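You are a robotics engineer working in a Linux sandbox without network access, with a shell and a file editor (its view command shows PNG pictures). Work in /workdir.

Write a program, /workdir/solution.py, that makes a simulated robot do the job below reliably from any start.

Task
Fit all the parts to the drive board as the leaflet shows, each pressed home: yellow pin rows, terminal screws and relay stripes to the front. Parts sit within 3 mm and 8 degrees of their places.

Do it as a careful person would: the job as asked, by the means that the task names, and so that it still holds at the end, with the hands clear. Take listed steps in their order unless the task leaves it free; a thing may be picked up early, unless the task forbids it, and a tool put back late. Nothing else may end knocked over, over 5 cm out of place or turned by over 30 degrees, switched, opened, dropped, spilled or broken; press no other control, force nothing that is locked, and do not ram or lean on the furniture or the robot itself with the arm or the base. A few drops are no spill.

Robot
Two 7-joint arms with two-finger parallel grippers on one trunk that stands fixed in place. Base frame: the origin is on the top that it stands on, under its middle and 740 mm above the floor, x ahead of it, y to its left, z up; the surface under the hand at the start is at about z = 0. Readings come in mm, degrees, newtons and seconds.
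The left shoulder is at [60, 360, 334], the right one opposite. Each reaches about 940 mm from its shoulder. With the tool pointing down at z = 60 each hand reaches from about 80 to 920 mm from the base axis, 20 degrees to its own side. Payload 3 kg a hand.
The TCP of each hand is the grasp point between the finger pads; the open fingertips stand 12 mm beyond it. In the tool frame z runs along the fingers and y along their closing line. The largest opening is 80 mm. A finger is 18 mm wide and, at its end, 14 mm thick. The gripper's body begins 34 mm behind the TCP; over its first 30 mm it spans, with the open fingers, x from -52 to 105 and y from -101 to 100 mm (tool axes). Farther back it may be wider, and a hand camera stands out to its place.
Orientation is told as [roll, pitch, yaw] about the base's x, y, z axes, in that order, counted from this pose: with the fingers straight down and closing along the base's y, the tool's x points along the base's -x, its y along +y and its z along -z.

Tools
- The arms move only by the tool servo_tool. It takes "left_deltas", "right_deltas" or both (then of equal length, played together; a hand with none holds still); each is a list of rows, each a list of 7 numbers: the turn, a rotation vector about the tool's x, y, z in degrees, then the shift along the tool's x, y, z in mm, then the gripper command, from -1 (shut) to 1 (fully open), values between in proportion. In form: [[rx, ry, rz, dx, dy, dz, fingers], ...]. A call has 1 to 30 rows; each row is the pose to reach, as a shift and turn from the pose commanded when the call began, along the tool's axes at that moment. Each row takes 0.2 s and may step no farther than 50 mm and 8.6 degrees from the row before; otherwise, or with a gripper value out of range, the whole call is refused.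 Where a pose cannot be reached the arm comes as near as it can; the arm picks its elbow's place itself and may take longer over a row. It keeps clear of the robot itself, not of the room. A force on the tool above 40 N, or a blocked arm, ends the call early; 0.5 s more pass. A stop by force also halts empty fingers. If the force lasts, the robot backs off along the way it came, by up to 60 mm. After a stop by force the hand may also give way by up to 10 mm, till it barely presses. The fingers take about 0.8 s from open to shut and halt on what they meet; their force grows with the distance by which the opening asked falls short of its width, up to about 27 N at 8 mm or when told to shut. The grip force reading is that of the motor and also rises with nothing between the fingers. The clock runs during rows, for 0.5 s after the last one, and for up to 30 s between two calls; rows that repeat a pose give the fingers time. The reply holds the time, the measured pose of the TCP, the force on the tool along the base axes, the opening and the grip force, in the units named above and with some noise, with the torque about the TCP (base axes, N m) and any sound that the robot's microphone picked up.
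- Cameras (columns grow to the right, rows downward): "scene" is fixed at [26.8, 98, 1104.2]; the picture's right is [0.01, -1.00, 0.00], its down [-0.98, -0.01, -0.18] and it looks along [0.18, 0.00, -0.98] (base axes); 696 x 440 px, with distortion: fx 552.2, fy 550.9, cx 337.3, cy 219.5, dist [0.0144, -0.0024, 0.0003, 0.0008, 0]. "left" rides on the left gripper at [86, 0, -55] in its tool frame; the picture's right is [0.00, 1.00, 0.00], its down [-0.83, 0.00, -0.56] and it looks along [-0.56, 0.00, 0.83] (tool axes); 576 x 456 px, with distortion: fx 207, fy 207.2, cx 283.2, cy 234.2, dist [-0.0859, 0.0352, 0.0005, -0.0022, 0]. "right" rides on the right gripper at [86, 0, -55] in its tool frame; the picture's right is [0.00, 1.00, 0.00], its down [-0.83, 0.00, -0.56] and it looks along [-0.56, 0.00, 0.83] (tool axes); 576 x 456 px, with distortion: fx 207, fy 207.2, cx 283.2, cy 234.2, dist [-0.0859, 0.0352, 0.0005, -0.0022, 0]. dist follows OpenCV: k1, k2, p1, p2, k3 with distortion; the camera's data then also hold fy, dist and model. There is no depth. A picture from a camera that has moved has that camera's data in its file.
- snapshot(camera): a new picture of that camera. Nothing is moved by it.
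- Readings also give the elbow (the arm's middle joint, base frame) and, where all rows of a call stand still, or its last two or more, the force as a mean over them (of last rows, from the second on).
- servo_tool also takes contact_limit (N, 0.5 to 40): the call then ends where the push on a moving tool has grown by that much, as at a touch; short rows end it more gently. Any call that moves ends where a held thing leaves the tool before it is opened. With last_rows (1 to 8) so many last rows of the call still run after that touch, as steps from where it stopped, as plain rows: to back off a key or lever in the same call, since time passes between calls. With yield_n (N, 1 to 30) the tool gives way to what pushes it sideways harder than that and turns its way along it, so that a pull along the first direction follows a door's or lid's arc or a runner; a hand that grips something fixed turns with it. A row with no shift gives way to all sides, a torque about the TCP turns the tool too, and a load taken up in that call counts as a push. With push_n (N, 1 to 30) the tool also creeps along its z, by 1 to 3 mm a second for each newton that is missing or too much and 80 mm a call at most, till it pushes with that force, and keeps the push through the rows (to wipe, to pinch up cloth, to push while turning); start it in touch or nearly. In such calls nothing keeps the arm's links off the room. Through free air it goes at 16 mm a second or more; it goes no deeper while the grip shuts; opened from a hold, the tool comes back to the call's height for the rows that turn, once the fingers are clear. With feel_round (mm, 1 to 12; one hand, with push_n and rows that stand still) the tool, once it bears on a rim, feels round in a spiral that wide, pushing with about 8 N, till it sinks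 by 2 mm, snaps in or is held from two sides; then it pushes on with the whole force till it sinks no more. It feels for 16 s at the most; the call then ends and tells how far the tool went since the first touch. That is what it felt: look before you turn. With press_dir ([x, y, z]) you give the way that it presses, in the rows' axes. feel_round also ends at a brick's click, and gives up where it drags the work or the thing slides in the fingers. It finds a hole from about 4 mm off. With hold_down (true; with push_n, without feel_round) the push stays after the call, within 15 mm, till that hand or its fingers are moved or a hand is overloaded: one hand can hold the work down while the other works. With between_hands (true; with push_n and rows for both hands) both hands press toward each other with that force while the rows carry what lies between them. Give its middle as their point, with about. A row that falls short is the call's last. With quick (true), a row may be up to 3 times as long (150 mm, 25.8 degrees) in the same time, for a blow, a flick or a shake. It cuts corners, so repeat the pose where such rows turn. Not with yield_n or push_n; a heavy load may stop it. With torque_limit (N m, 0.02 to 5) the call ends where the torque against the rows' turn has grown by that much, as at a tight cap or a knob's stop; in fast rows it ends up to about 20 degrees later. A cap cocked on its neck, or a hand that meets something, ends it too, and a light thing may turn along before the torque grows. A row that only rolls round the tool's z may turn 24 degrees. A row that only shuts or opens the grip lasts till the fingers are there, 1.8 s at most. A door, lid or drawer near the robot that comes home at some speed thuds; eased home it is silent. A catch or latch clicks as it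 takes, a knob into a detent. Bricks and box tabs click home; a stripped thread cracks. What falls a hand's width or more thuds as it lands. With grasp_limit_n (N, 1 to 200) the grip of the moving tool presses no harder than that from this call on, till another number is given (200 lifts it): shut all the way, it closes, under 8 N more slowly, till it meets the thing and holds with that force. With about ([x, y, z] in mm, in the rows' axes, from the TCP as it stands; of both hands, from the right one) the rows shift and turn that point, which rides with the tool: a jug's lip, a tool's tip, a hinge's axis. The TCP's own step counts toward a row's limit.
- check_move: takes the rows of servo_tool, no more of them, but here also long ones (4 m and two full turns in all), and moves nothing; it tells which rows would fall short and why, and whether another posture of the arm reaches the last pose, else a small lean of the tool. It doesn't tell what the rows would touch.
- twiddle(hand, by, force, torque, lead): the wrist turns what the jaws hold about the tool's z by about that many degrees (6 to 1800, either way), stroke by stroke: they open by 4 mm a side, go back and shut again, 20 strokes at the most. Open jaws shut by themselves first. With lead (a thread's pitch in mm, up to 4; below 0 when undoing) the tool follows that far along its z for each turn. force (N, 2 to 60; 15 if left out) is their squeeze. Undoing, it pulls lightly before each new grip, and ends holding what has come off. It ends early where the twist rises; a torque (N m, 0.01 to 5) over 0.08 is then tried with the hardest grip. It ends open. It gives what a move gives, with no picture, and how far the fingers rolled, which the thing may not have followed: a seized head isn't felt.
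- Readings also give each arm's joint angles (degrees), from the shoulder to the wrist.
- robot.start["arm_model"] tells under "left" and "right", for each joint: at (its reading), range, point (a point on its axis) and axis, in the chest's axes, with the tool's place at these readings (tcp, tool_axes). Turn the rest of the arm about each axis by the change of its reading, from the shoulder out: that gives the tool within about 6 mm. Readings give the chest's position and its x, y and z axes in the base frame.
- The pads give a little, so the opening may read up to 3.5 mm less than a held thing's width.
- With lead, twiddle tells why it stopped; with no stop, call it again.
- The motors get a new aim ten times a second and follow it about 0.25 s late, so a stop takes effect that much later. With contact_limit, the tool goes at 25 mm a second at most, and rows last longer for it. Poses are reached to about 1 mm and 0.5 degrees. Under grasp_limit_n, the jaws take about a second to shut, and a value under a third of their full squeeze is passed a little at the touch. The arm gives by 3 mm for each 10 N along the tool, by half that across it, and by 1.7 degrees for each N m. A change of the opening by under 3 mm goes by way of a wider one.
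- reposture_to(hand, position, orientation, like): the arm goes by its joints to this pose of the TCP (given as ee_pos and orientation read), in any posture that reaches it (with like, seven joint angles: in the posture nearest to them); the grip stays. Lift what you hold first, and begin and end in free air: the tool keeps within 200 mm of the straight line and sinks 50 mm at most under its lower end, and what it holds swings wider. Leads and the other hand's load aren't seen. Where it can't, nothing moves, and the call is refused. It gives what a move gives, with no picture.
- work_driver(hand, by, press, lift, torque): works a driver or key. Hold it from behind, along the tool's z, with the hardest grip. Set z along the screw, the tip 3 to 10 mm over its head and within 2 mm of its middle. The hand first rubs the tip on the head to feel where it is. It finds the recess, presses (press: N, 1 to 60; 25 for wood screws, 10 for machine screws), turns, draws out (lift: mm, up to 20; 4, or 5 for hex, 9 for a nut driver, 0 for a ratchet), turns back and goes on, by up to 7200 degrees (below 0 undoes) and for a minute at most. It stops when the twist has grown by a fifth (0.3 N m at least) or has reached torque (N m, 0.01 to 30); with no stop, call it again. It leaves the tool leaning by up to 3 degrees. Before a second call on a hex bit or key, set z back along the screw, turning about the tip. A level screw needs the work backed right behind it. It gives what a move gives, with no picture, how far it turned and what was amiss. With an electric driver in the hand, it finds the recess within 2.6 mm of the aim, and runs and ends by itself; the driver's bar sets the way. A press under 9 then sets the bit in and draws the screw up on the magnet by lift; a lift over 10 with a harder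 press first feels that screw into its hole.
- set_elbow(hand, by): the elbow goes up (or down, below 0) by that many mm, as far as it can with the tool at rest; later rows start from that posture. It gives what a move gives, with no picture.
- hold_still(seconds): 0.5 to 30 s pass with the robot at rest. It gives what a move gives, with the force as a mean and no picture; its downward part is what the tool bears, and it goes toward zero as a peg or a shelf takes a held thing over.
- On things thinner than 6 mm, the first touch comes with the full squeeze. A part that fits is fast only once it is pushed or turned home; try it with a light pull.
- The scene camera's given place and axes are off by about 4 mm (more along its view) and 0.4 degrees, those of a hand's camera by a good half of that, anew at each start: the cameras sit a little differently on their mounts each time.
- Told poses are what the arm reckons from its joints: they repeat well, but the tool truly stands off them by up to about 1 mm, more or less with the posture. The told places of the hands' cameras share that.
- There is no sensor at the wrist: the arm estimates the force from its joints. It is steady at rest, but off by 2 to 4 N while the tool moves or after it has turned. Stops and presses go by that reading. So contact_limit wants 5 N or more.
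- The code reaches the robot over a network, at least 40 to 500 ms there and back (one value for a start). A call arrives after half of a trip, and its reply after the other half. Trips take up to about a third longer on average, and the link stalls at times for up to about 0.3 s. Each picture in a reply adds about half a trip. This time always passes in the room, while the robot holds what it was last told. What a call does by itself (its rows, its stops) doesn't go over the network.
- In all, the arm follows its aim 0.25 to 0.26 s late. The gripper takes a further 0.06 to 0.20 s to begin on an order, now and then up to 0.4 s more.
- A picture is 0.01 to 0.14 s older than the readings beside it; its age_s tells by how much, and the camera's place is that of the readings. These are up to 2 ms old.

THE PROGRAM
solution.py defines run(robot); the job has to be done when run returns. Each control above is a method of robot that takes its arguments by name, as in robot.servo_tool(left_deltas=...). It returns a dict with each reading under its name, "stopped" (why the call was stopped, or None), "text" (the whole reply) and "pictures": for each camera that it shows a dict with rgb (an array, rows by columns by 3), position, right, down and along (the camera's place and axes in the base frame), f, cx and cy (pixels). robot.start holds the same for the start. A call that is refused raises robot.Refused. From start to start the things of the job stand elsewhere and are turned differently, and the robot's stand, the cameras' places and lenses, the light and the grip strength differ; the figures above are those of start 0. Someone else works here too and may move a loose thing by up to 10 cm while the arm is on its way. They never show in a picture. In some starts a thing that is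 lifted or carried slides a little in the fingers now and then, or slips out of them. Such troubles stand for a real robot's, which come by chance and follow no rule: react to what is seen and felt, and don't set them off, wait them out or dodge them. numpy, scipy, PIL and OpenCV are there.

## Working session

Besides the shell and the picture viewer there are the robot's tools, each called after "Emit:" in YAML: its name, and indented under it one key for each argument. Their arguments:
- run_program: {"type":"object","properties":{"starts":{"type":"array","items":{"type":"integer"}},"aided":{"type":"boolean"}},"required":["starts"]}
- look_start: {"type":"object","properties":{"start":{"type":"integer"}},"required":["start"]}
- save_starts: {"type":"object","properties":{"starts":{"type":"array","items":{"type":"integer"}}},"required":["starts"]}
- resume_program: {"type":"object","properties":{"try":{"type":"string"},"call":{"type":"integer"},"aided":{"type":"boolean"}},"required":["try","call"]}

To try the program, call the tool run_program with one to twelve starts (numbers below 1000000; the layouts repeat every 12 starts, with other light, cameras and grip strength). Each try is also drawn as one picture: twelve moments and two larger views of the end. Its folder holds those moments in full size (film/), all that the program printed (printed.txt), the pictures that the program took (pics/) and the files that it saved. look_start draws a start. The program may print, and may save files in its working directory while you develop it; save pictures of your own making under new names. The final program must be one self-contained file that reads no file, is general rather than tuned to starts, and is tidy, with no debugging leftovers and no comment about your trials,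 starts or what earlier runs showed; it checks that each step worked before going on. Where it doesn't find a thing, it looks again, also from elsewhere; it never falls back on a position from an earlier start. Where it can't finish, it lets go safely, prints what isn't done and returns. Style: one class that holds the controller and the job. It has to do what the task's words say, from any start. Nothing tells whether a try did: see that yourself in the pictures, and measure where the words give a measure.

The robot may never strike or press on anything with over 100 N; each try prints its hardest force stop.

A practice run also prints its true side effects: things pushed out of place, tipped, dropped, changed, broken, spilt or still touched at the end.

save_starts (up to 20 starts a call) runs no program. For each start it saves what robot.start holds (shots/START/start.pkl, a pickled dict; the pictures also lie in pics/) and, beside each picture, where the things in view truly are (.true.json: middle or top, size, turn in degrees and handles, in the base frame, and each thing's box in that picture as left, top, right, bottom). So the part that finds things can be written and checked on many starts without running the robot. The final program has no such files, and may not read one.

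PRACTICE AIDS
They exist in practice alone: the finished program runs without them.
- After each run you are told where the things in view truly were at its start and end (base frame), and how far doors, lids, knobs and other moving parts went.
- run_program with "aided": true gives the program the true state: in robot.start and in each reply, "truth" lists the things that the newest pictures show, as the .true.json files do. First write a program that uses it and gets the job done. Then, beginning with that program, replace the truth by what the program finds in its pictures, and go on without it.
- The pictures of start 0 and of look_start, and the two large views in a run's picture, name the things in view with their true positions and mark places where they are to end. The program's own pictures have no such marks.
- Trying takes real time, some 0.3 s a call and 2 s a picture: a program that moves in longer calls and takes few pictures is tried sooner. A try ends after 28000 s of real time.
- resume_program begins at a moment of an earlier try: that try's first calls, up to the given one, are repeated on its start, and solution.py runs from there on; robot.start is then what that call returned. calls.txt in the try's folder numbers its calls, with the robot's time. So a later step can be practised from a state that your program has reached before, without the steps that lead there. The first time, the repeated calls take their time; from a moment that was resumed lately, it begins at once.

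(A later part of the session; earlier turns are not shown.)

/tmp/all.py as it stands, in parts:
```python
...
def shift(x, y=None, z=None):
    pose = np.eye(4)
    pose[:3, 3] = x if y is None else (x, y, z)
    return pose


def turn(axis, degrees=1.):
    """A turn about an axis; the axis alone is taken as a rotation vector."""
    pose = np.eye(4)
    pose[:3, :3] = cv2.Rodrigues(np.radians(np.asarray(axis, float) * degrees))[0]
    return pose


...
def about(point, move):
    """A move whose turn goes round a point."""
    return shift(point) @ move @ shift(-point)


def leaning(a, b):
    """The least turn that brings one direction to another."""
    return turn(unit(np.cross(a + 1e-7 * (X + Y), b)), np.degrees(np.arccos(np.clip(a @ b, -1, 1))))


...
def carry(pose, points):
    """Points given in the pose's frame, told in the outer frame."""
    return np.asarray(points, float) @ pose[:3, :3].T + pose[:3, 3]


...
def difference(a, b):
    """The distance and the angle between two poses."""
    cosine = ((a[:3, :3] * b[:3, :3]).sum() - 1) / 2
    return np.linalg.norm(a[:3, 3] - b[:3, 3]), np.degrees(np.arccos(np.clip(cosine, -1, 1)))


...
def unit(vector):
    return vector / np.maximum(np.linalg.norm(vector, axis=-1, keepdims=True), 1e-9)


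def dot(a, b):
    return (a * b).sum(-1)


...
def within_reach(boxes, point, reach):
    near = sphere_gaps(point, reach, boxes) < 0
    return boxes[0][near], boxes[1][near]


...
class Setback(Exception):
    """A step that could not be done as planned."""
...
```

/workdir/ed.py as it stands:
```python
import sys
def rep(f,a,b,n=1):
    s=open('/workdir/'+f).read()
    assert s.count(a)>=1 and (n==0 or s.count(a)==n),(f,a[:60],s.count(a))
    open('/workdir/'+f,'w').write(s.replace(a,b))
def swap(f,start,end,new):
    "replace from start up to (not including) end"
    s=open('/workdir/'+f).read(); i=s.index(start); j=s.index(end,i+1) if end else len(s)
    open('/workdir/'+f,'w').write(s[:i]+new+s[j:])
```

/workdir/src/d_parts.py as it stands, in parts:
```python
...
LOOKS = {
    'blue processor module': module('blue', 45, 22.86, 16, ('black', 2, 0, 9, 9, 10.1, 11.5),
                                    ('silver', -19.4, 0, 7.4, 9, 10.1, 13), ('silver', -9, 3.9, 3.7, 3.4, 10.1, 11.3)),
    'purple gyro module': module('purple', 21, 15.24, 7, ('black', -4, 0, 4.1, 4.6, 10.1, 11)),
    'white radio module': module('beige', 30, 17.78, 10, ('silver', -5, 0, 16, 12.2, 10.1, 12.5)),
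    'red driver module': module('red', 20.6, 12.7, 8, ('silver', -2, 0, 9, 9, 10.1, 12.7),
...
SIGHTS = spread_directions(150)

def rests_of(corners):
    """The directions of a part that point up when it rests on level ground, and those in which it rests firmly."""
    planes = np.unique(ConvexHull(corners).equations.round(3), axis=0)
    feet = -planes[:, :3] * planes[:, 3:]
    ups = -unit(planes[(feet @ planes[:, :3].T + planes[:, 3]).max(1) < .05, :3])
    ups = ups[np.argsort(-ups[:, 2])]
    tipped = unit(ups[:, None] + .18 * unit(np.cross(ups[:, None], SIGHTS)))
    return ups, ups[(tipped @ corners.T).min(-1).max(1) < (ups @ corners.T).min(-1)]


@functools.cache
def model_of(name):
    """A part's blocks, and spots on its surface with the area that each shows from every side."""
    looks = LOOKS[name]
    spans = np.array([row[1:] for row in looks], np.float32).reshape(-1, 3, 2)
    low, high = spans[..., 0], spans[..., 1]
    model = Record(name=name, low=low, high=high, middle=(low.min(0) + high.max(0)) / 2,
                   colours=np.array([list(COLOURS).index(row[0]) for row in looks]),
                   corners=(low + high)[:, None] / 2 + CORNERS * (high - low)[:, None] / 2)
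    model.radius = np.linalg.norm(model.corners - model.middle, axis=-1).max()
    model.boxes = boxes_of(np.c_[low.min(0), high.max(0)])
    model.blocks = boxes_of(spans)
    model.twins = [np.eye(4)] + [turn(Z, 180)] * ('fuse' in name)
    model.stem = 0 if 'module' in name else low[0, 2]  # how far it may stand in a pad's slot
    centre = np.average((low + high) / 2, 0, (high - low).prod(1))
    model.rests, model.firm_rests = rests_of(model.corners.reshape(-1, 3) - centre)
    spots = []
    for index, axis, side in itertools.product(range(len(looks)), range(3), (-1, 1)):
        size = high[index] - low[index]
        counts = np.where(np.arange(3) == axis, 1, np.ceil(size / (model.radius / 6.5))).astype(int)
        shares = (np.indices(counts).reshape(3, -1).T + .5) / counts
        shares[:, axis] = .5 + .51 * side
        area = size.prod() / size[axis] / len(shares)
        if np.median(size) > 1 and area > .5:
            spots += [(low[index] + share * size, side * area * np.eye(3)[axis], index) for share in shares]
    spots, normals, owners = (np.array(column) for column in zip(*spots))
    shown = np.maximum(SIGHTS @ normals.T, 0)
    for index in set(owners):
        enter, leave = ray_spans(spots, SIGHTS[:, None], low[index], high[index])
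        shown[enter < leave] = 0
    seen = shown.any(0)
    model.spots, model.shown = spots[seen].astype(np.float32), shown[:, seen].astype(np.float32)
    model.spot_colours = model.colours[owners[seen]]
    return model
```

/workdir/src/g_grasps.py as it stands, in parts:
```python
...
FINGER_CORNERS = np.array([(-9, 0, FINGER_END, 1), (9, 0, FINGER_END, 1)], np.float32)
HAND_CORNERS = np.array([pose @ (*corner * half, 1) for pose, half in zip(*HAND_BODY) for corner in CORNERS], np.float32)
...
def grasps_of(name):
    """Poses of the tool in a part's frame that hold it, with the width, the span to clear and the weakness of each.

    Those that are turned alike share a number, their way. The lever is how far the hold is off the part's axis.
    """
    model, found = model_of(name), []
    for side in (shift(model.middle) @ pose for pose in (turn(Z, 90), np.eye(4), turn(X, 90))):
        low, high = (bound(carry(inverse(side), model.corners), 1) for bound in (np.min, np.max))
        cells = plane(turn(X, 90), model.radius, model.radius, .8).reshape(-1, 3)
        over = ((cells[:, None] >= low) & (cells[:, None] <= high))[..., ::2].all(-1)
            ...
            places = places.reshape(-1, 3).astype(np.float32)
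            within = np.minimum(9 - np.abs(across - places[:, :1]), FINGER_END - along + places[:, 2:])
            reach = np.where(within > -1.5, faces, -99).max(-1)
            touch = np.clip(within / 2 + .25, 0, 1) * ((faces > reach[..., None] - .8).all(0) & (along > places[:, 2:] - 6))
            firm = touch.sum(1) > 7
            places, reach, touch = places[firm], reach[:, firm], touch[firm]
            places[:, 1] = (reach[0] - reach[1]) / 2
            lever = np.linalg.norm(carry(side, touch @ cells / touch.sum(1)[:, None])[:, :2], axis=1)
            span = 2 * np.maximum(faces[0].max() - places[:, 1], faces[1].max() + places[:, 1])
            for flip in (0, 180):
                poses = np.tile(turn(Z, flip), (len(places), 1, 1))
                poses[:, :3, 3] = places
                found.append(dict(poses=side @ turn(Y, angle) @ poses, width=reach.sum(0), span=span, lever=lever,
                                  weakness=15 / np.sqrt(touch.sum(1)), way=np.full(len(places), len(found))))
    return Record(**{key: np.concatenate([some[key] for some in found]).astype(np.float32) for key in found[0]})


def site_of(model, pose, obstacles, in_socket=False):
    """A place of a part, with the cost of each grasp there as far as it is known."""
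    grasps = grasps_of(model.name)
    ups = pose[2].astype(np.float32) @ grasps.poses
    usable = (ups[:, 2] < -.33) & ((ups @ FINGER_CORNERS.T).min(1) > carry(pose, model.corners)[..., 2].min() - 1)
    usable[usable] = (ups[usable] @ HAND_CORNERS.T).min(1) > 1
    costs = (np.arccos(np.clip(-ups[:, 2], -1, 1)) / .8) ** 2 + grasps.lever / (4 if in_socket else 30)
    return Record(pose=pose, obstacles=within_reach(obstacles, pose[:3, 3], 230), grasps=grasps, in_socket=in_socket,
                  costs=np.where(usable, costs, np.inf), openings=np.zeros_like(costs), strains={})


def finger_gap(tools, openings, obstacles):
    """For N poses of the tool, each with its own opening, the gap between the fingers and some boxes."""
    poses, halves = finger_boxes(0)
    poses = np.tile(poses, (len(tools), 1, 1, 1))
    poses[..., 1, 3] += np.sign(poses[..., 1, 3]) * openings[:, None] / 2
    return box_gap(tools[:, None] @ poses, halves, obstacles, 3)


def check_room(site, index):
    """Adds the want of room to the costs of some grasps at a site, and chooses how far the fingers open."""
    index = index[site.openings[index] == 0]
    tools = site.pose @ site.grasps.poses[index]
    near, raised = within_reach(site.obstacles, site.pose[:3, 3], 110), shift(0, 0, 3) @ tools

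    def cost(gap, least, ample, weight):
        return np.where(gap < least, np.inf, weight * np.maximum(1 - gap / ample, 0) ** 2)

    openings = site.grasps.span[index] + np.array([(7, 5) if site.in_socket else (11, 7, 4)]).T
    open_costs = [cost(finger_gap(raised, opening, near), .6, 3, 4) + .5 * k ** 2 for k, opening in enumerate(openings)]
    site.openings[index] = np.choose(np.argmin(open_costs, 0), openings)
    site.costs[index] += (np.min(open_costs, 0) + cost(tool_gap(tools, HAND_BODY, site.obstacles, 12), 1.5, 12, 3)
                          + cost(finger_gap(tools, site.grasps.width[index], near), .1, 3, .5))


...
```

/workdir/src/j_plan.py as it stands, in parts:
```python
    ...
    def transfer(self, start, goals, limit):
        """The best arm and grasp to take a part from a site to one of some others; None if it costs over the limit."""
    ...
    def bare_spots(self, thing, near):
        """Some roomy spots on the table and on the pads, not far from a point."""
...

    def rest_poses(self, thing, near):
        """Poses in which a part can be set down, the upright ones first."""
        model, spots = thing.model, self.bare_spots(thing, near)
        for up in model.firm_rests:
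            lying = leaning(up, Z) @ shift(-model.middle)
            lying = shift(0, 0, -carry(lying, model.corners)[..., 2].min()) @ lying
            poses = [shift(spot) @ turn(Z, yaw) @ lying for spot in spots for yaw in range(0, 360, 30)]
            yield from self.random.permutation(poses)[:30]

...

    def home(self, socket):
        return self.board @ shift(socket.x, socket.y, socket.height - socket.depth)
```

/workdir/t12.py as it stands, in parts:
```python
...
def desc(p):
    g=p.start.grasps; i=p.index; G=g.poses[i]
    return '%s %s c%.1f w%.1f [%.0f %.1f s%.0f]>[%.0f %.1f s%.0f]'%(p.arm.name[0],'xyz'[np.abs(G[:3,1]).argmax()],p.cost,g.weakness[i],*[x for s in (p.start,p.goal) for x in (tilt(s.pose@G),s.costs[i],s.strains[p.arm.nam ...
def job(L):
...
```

```bash
cd /workdir && cat > a.py <<'EOF'
from ed import *
swap('src/d_parts.py','def rests_of','@functools.cache\ndef model_of','''def rests_of(corners):
    """The directions that point up when a body rests on level ground; its corners are told from its centre."""
    planes = np.unique(ConvexHull(corners).equations.round(3), axis=0)
    feet = -planes[:, :3] * planes[:, 3:]
    ups = -unit(planes[(feet @ planes[:, :3].T + planes[:, 3]).max(1) < .05, :3])
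    ups = ups[np.argsort(-(ups @ corners.T).min(1))]
    return ups[~np.tril(ups @ ups.T > .99, -1).any(1)]


''')
rep('src/d_parts.py','''    centre = np.average((low + high) / 2, 0, (high - low).prod(1))
    model.rests, model.firm_rests = rests_of(model.corners.reshape(-1, 3) - centre)
''','''    model.centre = np.average((low + high) / 2, 0, (high - low).prod(1))
    model.rests = rests_of(model.corners.reshape(-1, 3) - model.centre)
''')
f='src/g_grasps.py'
rep(f,"            span = 2 * np.maximum(faces[0].max() - places[:, 1], faces[1].max() + places[:, 1])\n","")
rep(f," span=span,","")
rep(f,"with the width, the span to clear and the weakness","with the width and the weakness")
swap(f,'def site_of','def finger_gap','''@functools.cache
def landings_of(name):
    """Ways to set a part down: the direction that is up when it is let go, and the one when it has come to rest."""
    model = model_of(name)
    corners = model.corners.reshape(-1, 3) - model.centre

    def settled(up):
        for _ in range(60):
            ups = unit(up + .03 * SIGHTS)
            up = ups[(ups @ corners.T).min(1).argmax()]
        return (model.rests @ up).argmax()

    landings = [(up, up) for index, up in enumerate(model.rests)
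                if all(settled(unit(up + .1 * way)) == index for way in (X, Y, Z, -X, -Y, -Z))]
    for axis in (X, Y, -X, -Y):
        ups = [turn(axis, angle)[2, :3] for angle in range(0, 140, 5)]
        ends = [settled(up) for up in ups]
        landings += [(ups[k - 2], model.rests[ends[k - 2]]) for k in range(4, len(ups))
                     if ends[k - 4] == ends[k - 1] != ends[k]]
    return sorted(landings, key=lambda landing: -landing[0][2] - 2 * landing[1][2])


def site_of(model, pose, obstacles, in_socket=False, skew=0):
    """A place of a part, with the cost of each grasp there as far as it is known.

    With a skew, the grasps are turned about the upright by that angle and take the part by its corners.
    """
    grasps, corners = grasps_of(model.name), carry(pose, model.corners.reshape(-1, 3))
    pose = about(carry(pose, model.centre), turn(Z, skew)) @ pose
    ups = np.einsum('i,nij->nj', pose[2].astype(np.float32), grasps.poses)
    usable = (ups[:, 2] < -.33) & ((FINGER_CORNERS @ ups.T).min(0) > corners[:, 2].min() - 1)
    usable[usable] = (HAND_CORNERS @ ups[usable].T).min(0) > 1
    costs = (np.arccos(np.clip(-ups[:, 2], -1, 1)) / .8) ** 2 + grasps.lever / (4 if in_socket else 30) + abs(skew) / 30
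    return Record(pose=pose, corners=corners, obstacles=within_reach(obstacles, pose[:3, 3], 230), grasps=grasps,
                  costs=np.where(usable, costs, np.inf).astype(np.float16), openings=np.zeros(len(costs), np.float16),
                  in_socket=in_socket, skew=skew, strains={})


''')
rep(f,"    openings = site.grasps.span[index] + np","    spans = 2 * np.abs(site.corners @ tools[:, :3, 1].T - dot(tools[:, :3, 1], tools[:, :3, 3])).max(0)\n    openings = spans + np")
rep(f,"    index = index[site.openings[index] == 0]\n","")
f='src/j_plan.py'
swap(f,'    def rest_poses','    def home','''    def stops(self, thing, near):
        """Places where a part can be set down: its pose when it is let go and when it has come to rest."""
        model, spots, stops = thing.model, self.bare_spots(thing, near), []
        for landing in landings_of(model.name):
            poses = [leaning(landing[1], Z) @ leaning(up, landing[1]) @ shift(-model.middle) for up in landing]
            poses = [shift(0, 0, -carry(pose, model.corners)[..., 2].min()) @ pose for pose in poses]
            places = [shift(spot) @ turn(Z, yaw) for spot in spots for yaw in range(0, 360, 45)]
            stops += [place @ poses for place in self.random.permutation(places)[:24]]
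        return stops

    def plan(self, thing, socket):
        """The next move of a part: into its socket, or else to a stop on its way there."""
        model, obstacles, home = thing.model, self.obstacles(thing), self.home(socket)
        homes = [site_of(model, home @ twin, obstacles, in_socket=True) for twin in model.twins]
        stops = self.stops(thing, home[:3, 3])
        site = functools.lru_cache(200)(lambda stop, at_rest: site_of(model, stops[stop][at_rest], obstacles))

        def least_cost(pose):
            return 2 + 2 * thing.moves + (1.5 if pose[2, 2] > .7 else 6 if pose[2, 2] > -.7 else 15)

        def best_move(start, count, turned, limit):
            """The first move of a good way with up to so many stops; at the first one it is turned, or not."""
            best = None if start.skew else self.transfer(start, homes, min(limit, 14))
            for stop, (_, pose) in enumerate(stops if count else ()):
                limit = min(limit, .85 * best.cost) if best else limit
                suits = {True: pose[2, 2] > start.pose[2, 2] + .4, False: pose[2, :3] @ start.pose[2, :3] > .75}
                if suits.get(turned, any(suits.values())) and limit > least_cost(pose) + 1:
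                    move = self.transfer(start, [site(stop, 0)], min(limit - least_cost(pose), 18))
                    if move and move.cost + onward(stop, count - 1) < limit:
                        best, move.cost = move, move.cost + onward(stop, count - 1)
            return best

        @functools.cache
        def onward(stop, count):
            move = best_move(site(stop, 1), count, True, 50)
            return 2 + 2 * thing.moves + difference(*stops[stop])[1] / 20 + (move.cost if move else np.inf)

        starts = [site_of(model, thing.pose, obstacles, skew=skew) for skew in (0, 15, -15, 30, -30, 45, -45)]
        for count, start in itertools.product((1, 2, 3), starts):
            move = best_move(start, count, False if start.skew else None, 60)
            if move:
                return move
        raise Setback(f'there is no way to take up the {model.name}')

''')
EOF
python3 a.py; python3 -c "
from dev import *
for n in LOOKS: print(n, [tuple(int(np.degrees(np.arccos(u[2])).round()) for u in l)+('xy'[np.abs(l[0][:2]).argmax()],) for l in landings_of(n)])"; sed -i "s/+('' if p.goal.in_socket/+(' skew%d'%p.start.skew if p.start.skew else '')+('' if p.goal.in_socket/" t12.py;  time python3 t12.py 17 "range(12)"
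```

```text
blue processor module [(0, 0, 'x'), (45, 0, 'y'), (45, 0, 'y'), (55, 0, 'x'), (60, 0, 'x'), (70, 70, 'x'), (85, 70, 'x'), (95, 70, 'x'), (90, 90, 'y'), (90, 90, 'y'), (90, 90, 'y'), (177, 177, 'x')]
purple gyro module [(0, 0, 'x'), (35, 0, 'y'), (35, 0, 'x'), (35, 0, 'y'), (35, 0, 'x'), (73, 73, 'x'), (73, 73, 'x'), (90, 73, 'x'), (90, 73, 'x'), (87, 87, 'y'), (87, 87, 'y'), (95, 87, 'y'), (95, 87, 'y'), (179, 179, 'x')]
white radio module [(0, 0, 'x'), (35, 0, 'y'), (35, 0, 'y'), (40, 0, 'x'), (45, 0, 'x'), (69, 69, 'x'), (69, 69, 'x'), (80, 69, 'x'), (80, 69, 'x'), (90, 90, 'y'), (90, 90, 'y'), (180, 180, 'x')]
red driver module [(0, 0, 'x'), (20, 0, 'y'), (25, 0, 'y'), (30, 0, 'x'), (35, 0, 'x'), (105, 105, 'y'), (105, 105, 'y'), (108, 108, 'x'), (124, 124, 'x'), (180, 180, 'x')]
yellow blade fuse [(10, 86, 'x'), (25, 86, 'x'), (25, 86, 'x'), (86, 86, 'y'), (86, 86, 'y'), (90, 90, 'x'), (90, 90, 'x'), (115, 90, 'x'), (115, 90, 'x'), (180, 180, 'x')]
blue blade fuse [(10, 86, 'x'), (25, 86, 'x'), (25, 86, 'x'), (86, 86, 'y'), (86, 86, 'y'), (90, 90, 'x'), (90, 90, 'x'), (115, 90, 'x'), (115, 90, 'x'), (180, 180, 'x')]
red blade fuse [(10, 86, 'x'), (25, 86, 'x'), (25, 86, 'x'), (86, 86, 'y'), (86, 86, 'y'), (90, 90, 'x'), (90, 90, 'x'), (115, 90, 'x'), (115, 90, 'x'), (180, 180, 'x')]
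orange terminal plug [(0, 0, 'x'), (10, 0, 'y'), (10, 0, 'x'), (10, 0, 'y'), (10, 0, 'x'), (82, 82, 'y'), (90, 90, 'x'), (90, 90, 'x'), (90, 90, 'y'), (179, 179, 'y')]
green terminal plug [(0, 0, 'x'), (10, 0, 'y'), (10, 0, 'y'), (25, 0, 'x'), (25, 0, 'x'), (82, 82, 'y'), (90, 90, 'y'), (90, 90, 'x'), (90, 90, 'x'), (179, 179, 'y')]
black relay [(0, 0, 'x'), (15, 0, 'y'), (15, 0, 'y'), (90, 90, 'x'), (90, 90, 'x'), (90, 90, 'y'), (90, 90, 'y'), (180, 180, 'y')]
L1 yellow bla [435 184   2] t86 | l x c11.5 w2.1 [-1 0.2 s5]>[-1 0.2 s13] @[216 -81  16] t86 | r x c6.9 w3.4 [51 1.7 s14]>[-35 1.5 s13] 2s
L1 blue blade [409 -96   2] t86 | r x c13.3 w3.9 [1 0.3 s7]>[1 0.3 s58] @[207 -72  16] t86 | r x c6.4 w3.6 [46 1.7 s13]>[-40 1.0 s12] 1s total 19
L0 yellow bla [417  45   2] t86 | l x c18.4 w5.3 [-14 1.8 s10]>[-14 0.5 s37] skew15 @[177 -63   2] t86 | l x c8.1 w3.5 [41 1.6 s22]>[-45 1.4 s115] 4s
L0 blue blade [476 -54   2] t86 | l x c12.3 w2.3 [-6 0.8 s10]>[-6 0.4 s12] @[ 344 -177   16] t86 | r x c6.9 w3.5 [41 1.2 s14]>[-45 1.4 s58] 2s total 33
L2 red driver [440 379   8] t124 | l y c14.3 w1.3 [-1 0.0 s14]>[-1 0.0 s20] @[ 273 -127   29] t124 | l y c12.9 w2.1 [49 2.0 s24]>[-40 1.2 s27] @[ 280 -126   20] t35 | r x c2.6 w1.5 [-35 0.8 s13]>[-0 0.0 s13] 22s
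L2 yellow bla [286 -14   2] t86 | r x c15.2 w4.4 [31 1.2 s27]>[31 0.6 s16] skew-15 @[353 399  16] t86 | r x c6.9 w3.3 [-36 1.1 s16]>[50 1.4 s90] 4s
L2 blue blade [412 191   6] t92 FAIL 3s
L2 red blade  [461  20   2] t86 | r x c13.1 w2.9 [-16 0.4 s10]>[-16 0.4 s56] @[289 -88  16] t86 | l x c6.9 w3.4 [51 1.6 s56]>[-35 1.2 s10] 3s total 58
L3 purple gyr [315 333   6] t180 | l y c22.4 w1.6 [0 0.2 s95]>[-1 0.2 s3] @[472 424  25] t179 | l y c19.8 w2.8 [-39 2.7 s19]>[50 2.4 s28] @[270 -88  25] t90 | l y c12.1 w3.4 [55 1.7 s127]>[-35 2.9 s145] 38s
L3 red blade  [320 -30   2] t86 | l x c19.2 w5.4 [19 3.1 s11]>[19 0.3 s14] @[264 -79  16] t86 | l x c8.4 w4.0 [51 3.6 s25]>[-35 0.8 s10] 2s total 62
L5 purple gyr [132 468   5] t0 | l x c16.0 w4.3 [50 2.5 s88]>[50 3.5 s12] skew30 @[232 -72  14] t0 | r y c2.6 w1.7 [-5 0.0 s47]>[-5 0.4 s14] 18s
L5 blue blade [445 -49   2] t86 | r x c12.5 w2.8 [-4 0.8 s9]>[-4 0.3 s44] @[232 -63  16] t86 | l x c6.4 w3.6 [46 1.3 s38]>[-40 1.0 s9] 2s
L5 red blade  [401  29   2] t86 | l x c14.9 w2.5 [4 1.1 s10]>[4 0.3 s14] @[225 -65  16] t86 | r x c9.0 w3.5 [-41 3.0 s38]>[45 2.1 s35] 4s total 34
L4 yellow bla [406 314   2] t86 | l x c16.4 w2.8 [-16 2.1 s93]>[-16 0.6 s29] skew15 @[289 655  16] t86 | l x c7.7 w3.3 [-36 1.1 s28]>[50 3.1 s43] 3s
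L4 blue blade [36 98  2] t86 | r x c14.8 w3.3 [-9 1.1 s79]>[-9 0.6 s27] @[559  81   2] t86 | r x c6.4 w3.6 [46 1.7 s20]>[-40 1.0 s28] 1s
L4 red blade  [160 161   2] t86 FAIL 3s total 53
L6 white radi [208 607   6] t180 | l y c26.2 w4.8 [-35 6.1 s103]>[65 3.7 s123] @[232  78  28] t80 | l y c6.1 w3.2 [-30 0.4 s13]>[50 2.0 s55] 6s
L6 yellow bla [411 336   6] t92 FAIL 3s
L6 blue blade [456 148   2] t86 | l x c15.3 w3.3 [21 2.7 s52]>[21 0.5 s23] skew30 @[255 600  16] t86 | l x c6.4 w3.5 [41 1.2 s11]>[-45 1.7 s5] 3s total 35
L8 red driver [382 742  -1] t164 FAIL 10s
L8 yellow bla [131 -41   2] t86 | l x c11.9 w2.1 [-1 0.2 s16]>[-1 0.2 s77] @[271 111  16] t86 | l x c6.5 w3.4 [51 1.6 s23]>[-35 1.5 s23] 1s
L8 blue blade [438 274   2] t86 | l x c13.8 w2.5 [19 0.9 s26]>[19 0.6 s44] @[257  97  16] t86 | l x c7.5 w3.5 [41 2.6 s29]>[-45 1.4 s8] 1s total 30
L7 yellow bla [129 -66   2] t86 | l x c12.3 w2.1 [-1 0.2 s18]>[-1 0.2 s43] @[255  63  16] t86 | l x c7.6 w4.1 [51 2.2 s27]>[-35 1.0 s51] 4s
L7 blue blade [198 148   8] t86 | r x c12.0 w2.1 [-1 0.2 s14]>[-1 0.2 s14] @[248  63  16] t86 | r x c6.8 w3.6 [46 1.5 s20]>[-40 1.0 s70] 3s
L7 red blade  [ 42 218   2] t86 | r x c20.4 w3.6 [46 2.1 s159]>[46 1.4 s21] @[255 -15  16] t86 | r x c8.7 w3.2 [56 3.6 s25]>[-30 1.9 s13] 2s
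L7 green term [449 -76  10] t0 FAIL 20s total 77
L9 yellow bla [178 206   2] t86 | r x c11.3 w2.3 [-9 0.5 s14]>[-9 0.4 s11] @[271 -33  16] t86 | l x c6.2 w3.2 [56 2.0 s21]>[-30 0.6 s11] 2s total 27
L10 red driver [360 602   7] t105 | l x c16.5 w2.3 [-20 0.3 s25]>[-20 0.8 s14] @[184 -35  10] t105 | r x c14.2 w2.7 [50 1.9 s15]>[-35 0.8 s106] @[264 -12  17] t20 | r y c2.2 w1.9 [20 0.2 s13]>[0 0.1 s13] 18s
L10 yellow bla [118  96   2] t86 | r x c11.8 w2.1 [1 0.2 s20]>[1 0.8 s16] @[184  -1   2] t86 | r x c6.7 w3.4 [-31 1.4 s15]>[55 1.8 s45] 2s
L10 blue blade [ 376 -144    2] t86 | l x c21.1 w4.7 [39 5.7 s20]>[39 1.0 s20] @[257 -15  16] t86 | r x c7.7 w3.4 [-31 1.4 s11]>[55 2.5 s43] 2s
L10 red blade  [458   3   2] t86 | r x c13.8 w2.1 [1 0.3 s9]>[1 0.8 s19] @[184  17   2] t86 | l x c8.7 w3.6 [46 1.8 s15]>[-40 1.0 s131] 6s total 39
L11 blue blade [454 171   2] t86 | r x c14.2 w3.4 [-14 2.5 s16]>[-14 0.4 s13] @[287  17  16] t86 | r x c6.0 w3.6 [46 1.3 s21]>[-40 1.0 s13] 2s
L11 red blade  [455  11   2] t86 | l x c12.8 w2.1 [-1 0.2 s8]>[-1 0.2 s98] @[255 488  16] t86 | l x c6.4 w3.6 [46 1.7 s7]>[-40 1.0 s25] 3s total 51
real	4m33.944s
user	8m18.696s
sys	0m1.840s
```

```bash
cd /workdir && ls && wc -l src/*.py
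```

```text
a.py
ba.py
core.py
dev.py
devwrap.py
e1.py
e2.py
e3.py
e4.py
e5.py
e6.py
e7.py
e8.py
e9.py
ed.py
fits.pkl
glimpse.pkl
good.pkl
kin.py
mk.sh
mock.py
motion0.py
pics
reach.py
runs
shots
show.py
sight.pkl
solution.py
src
start0
t1.py
t10.py
t11.py
t12.py
t13.py
t2.py
t3.py
t4.py
t5.py
t6.py
t7.py
t8.py
t9.py
top.txt
tr.py
truth.pkl
truthlit.py
v
worlds.pkl
  333 src/a_geometry.py
   75 src/b_camera.py
   90 src/c_board.py
  108 src/d_parts.py
  247 src/e_vision.py
  214 src/f_room.py
  108 src/g_grasps.py
  249 src/h_motion.py
  135 src/i_look.py
   91 src/j_plan.py
 1650 total
```

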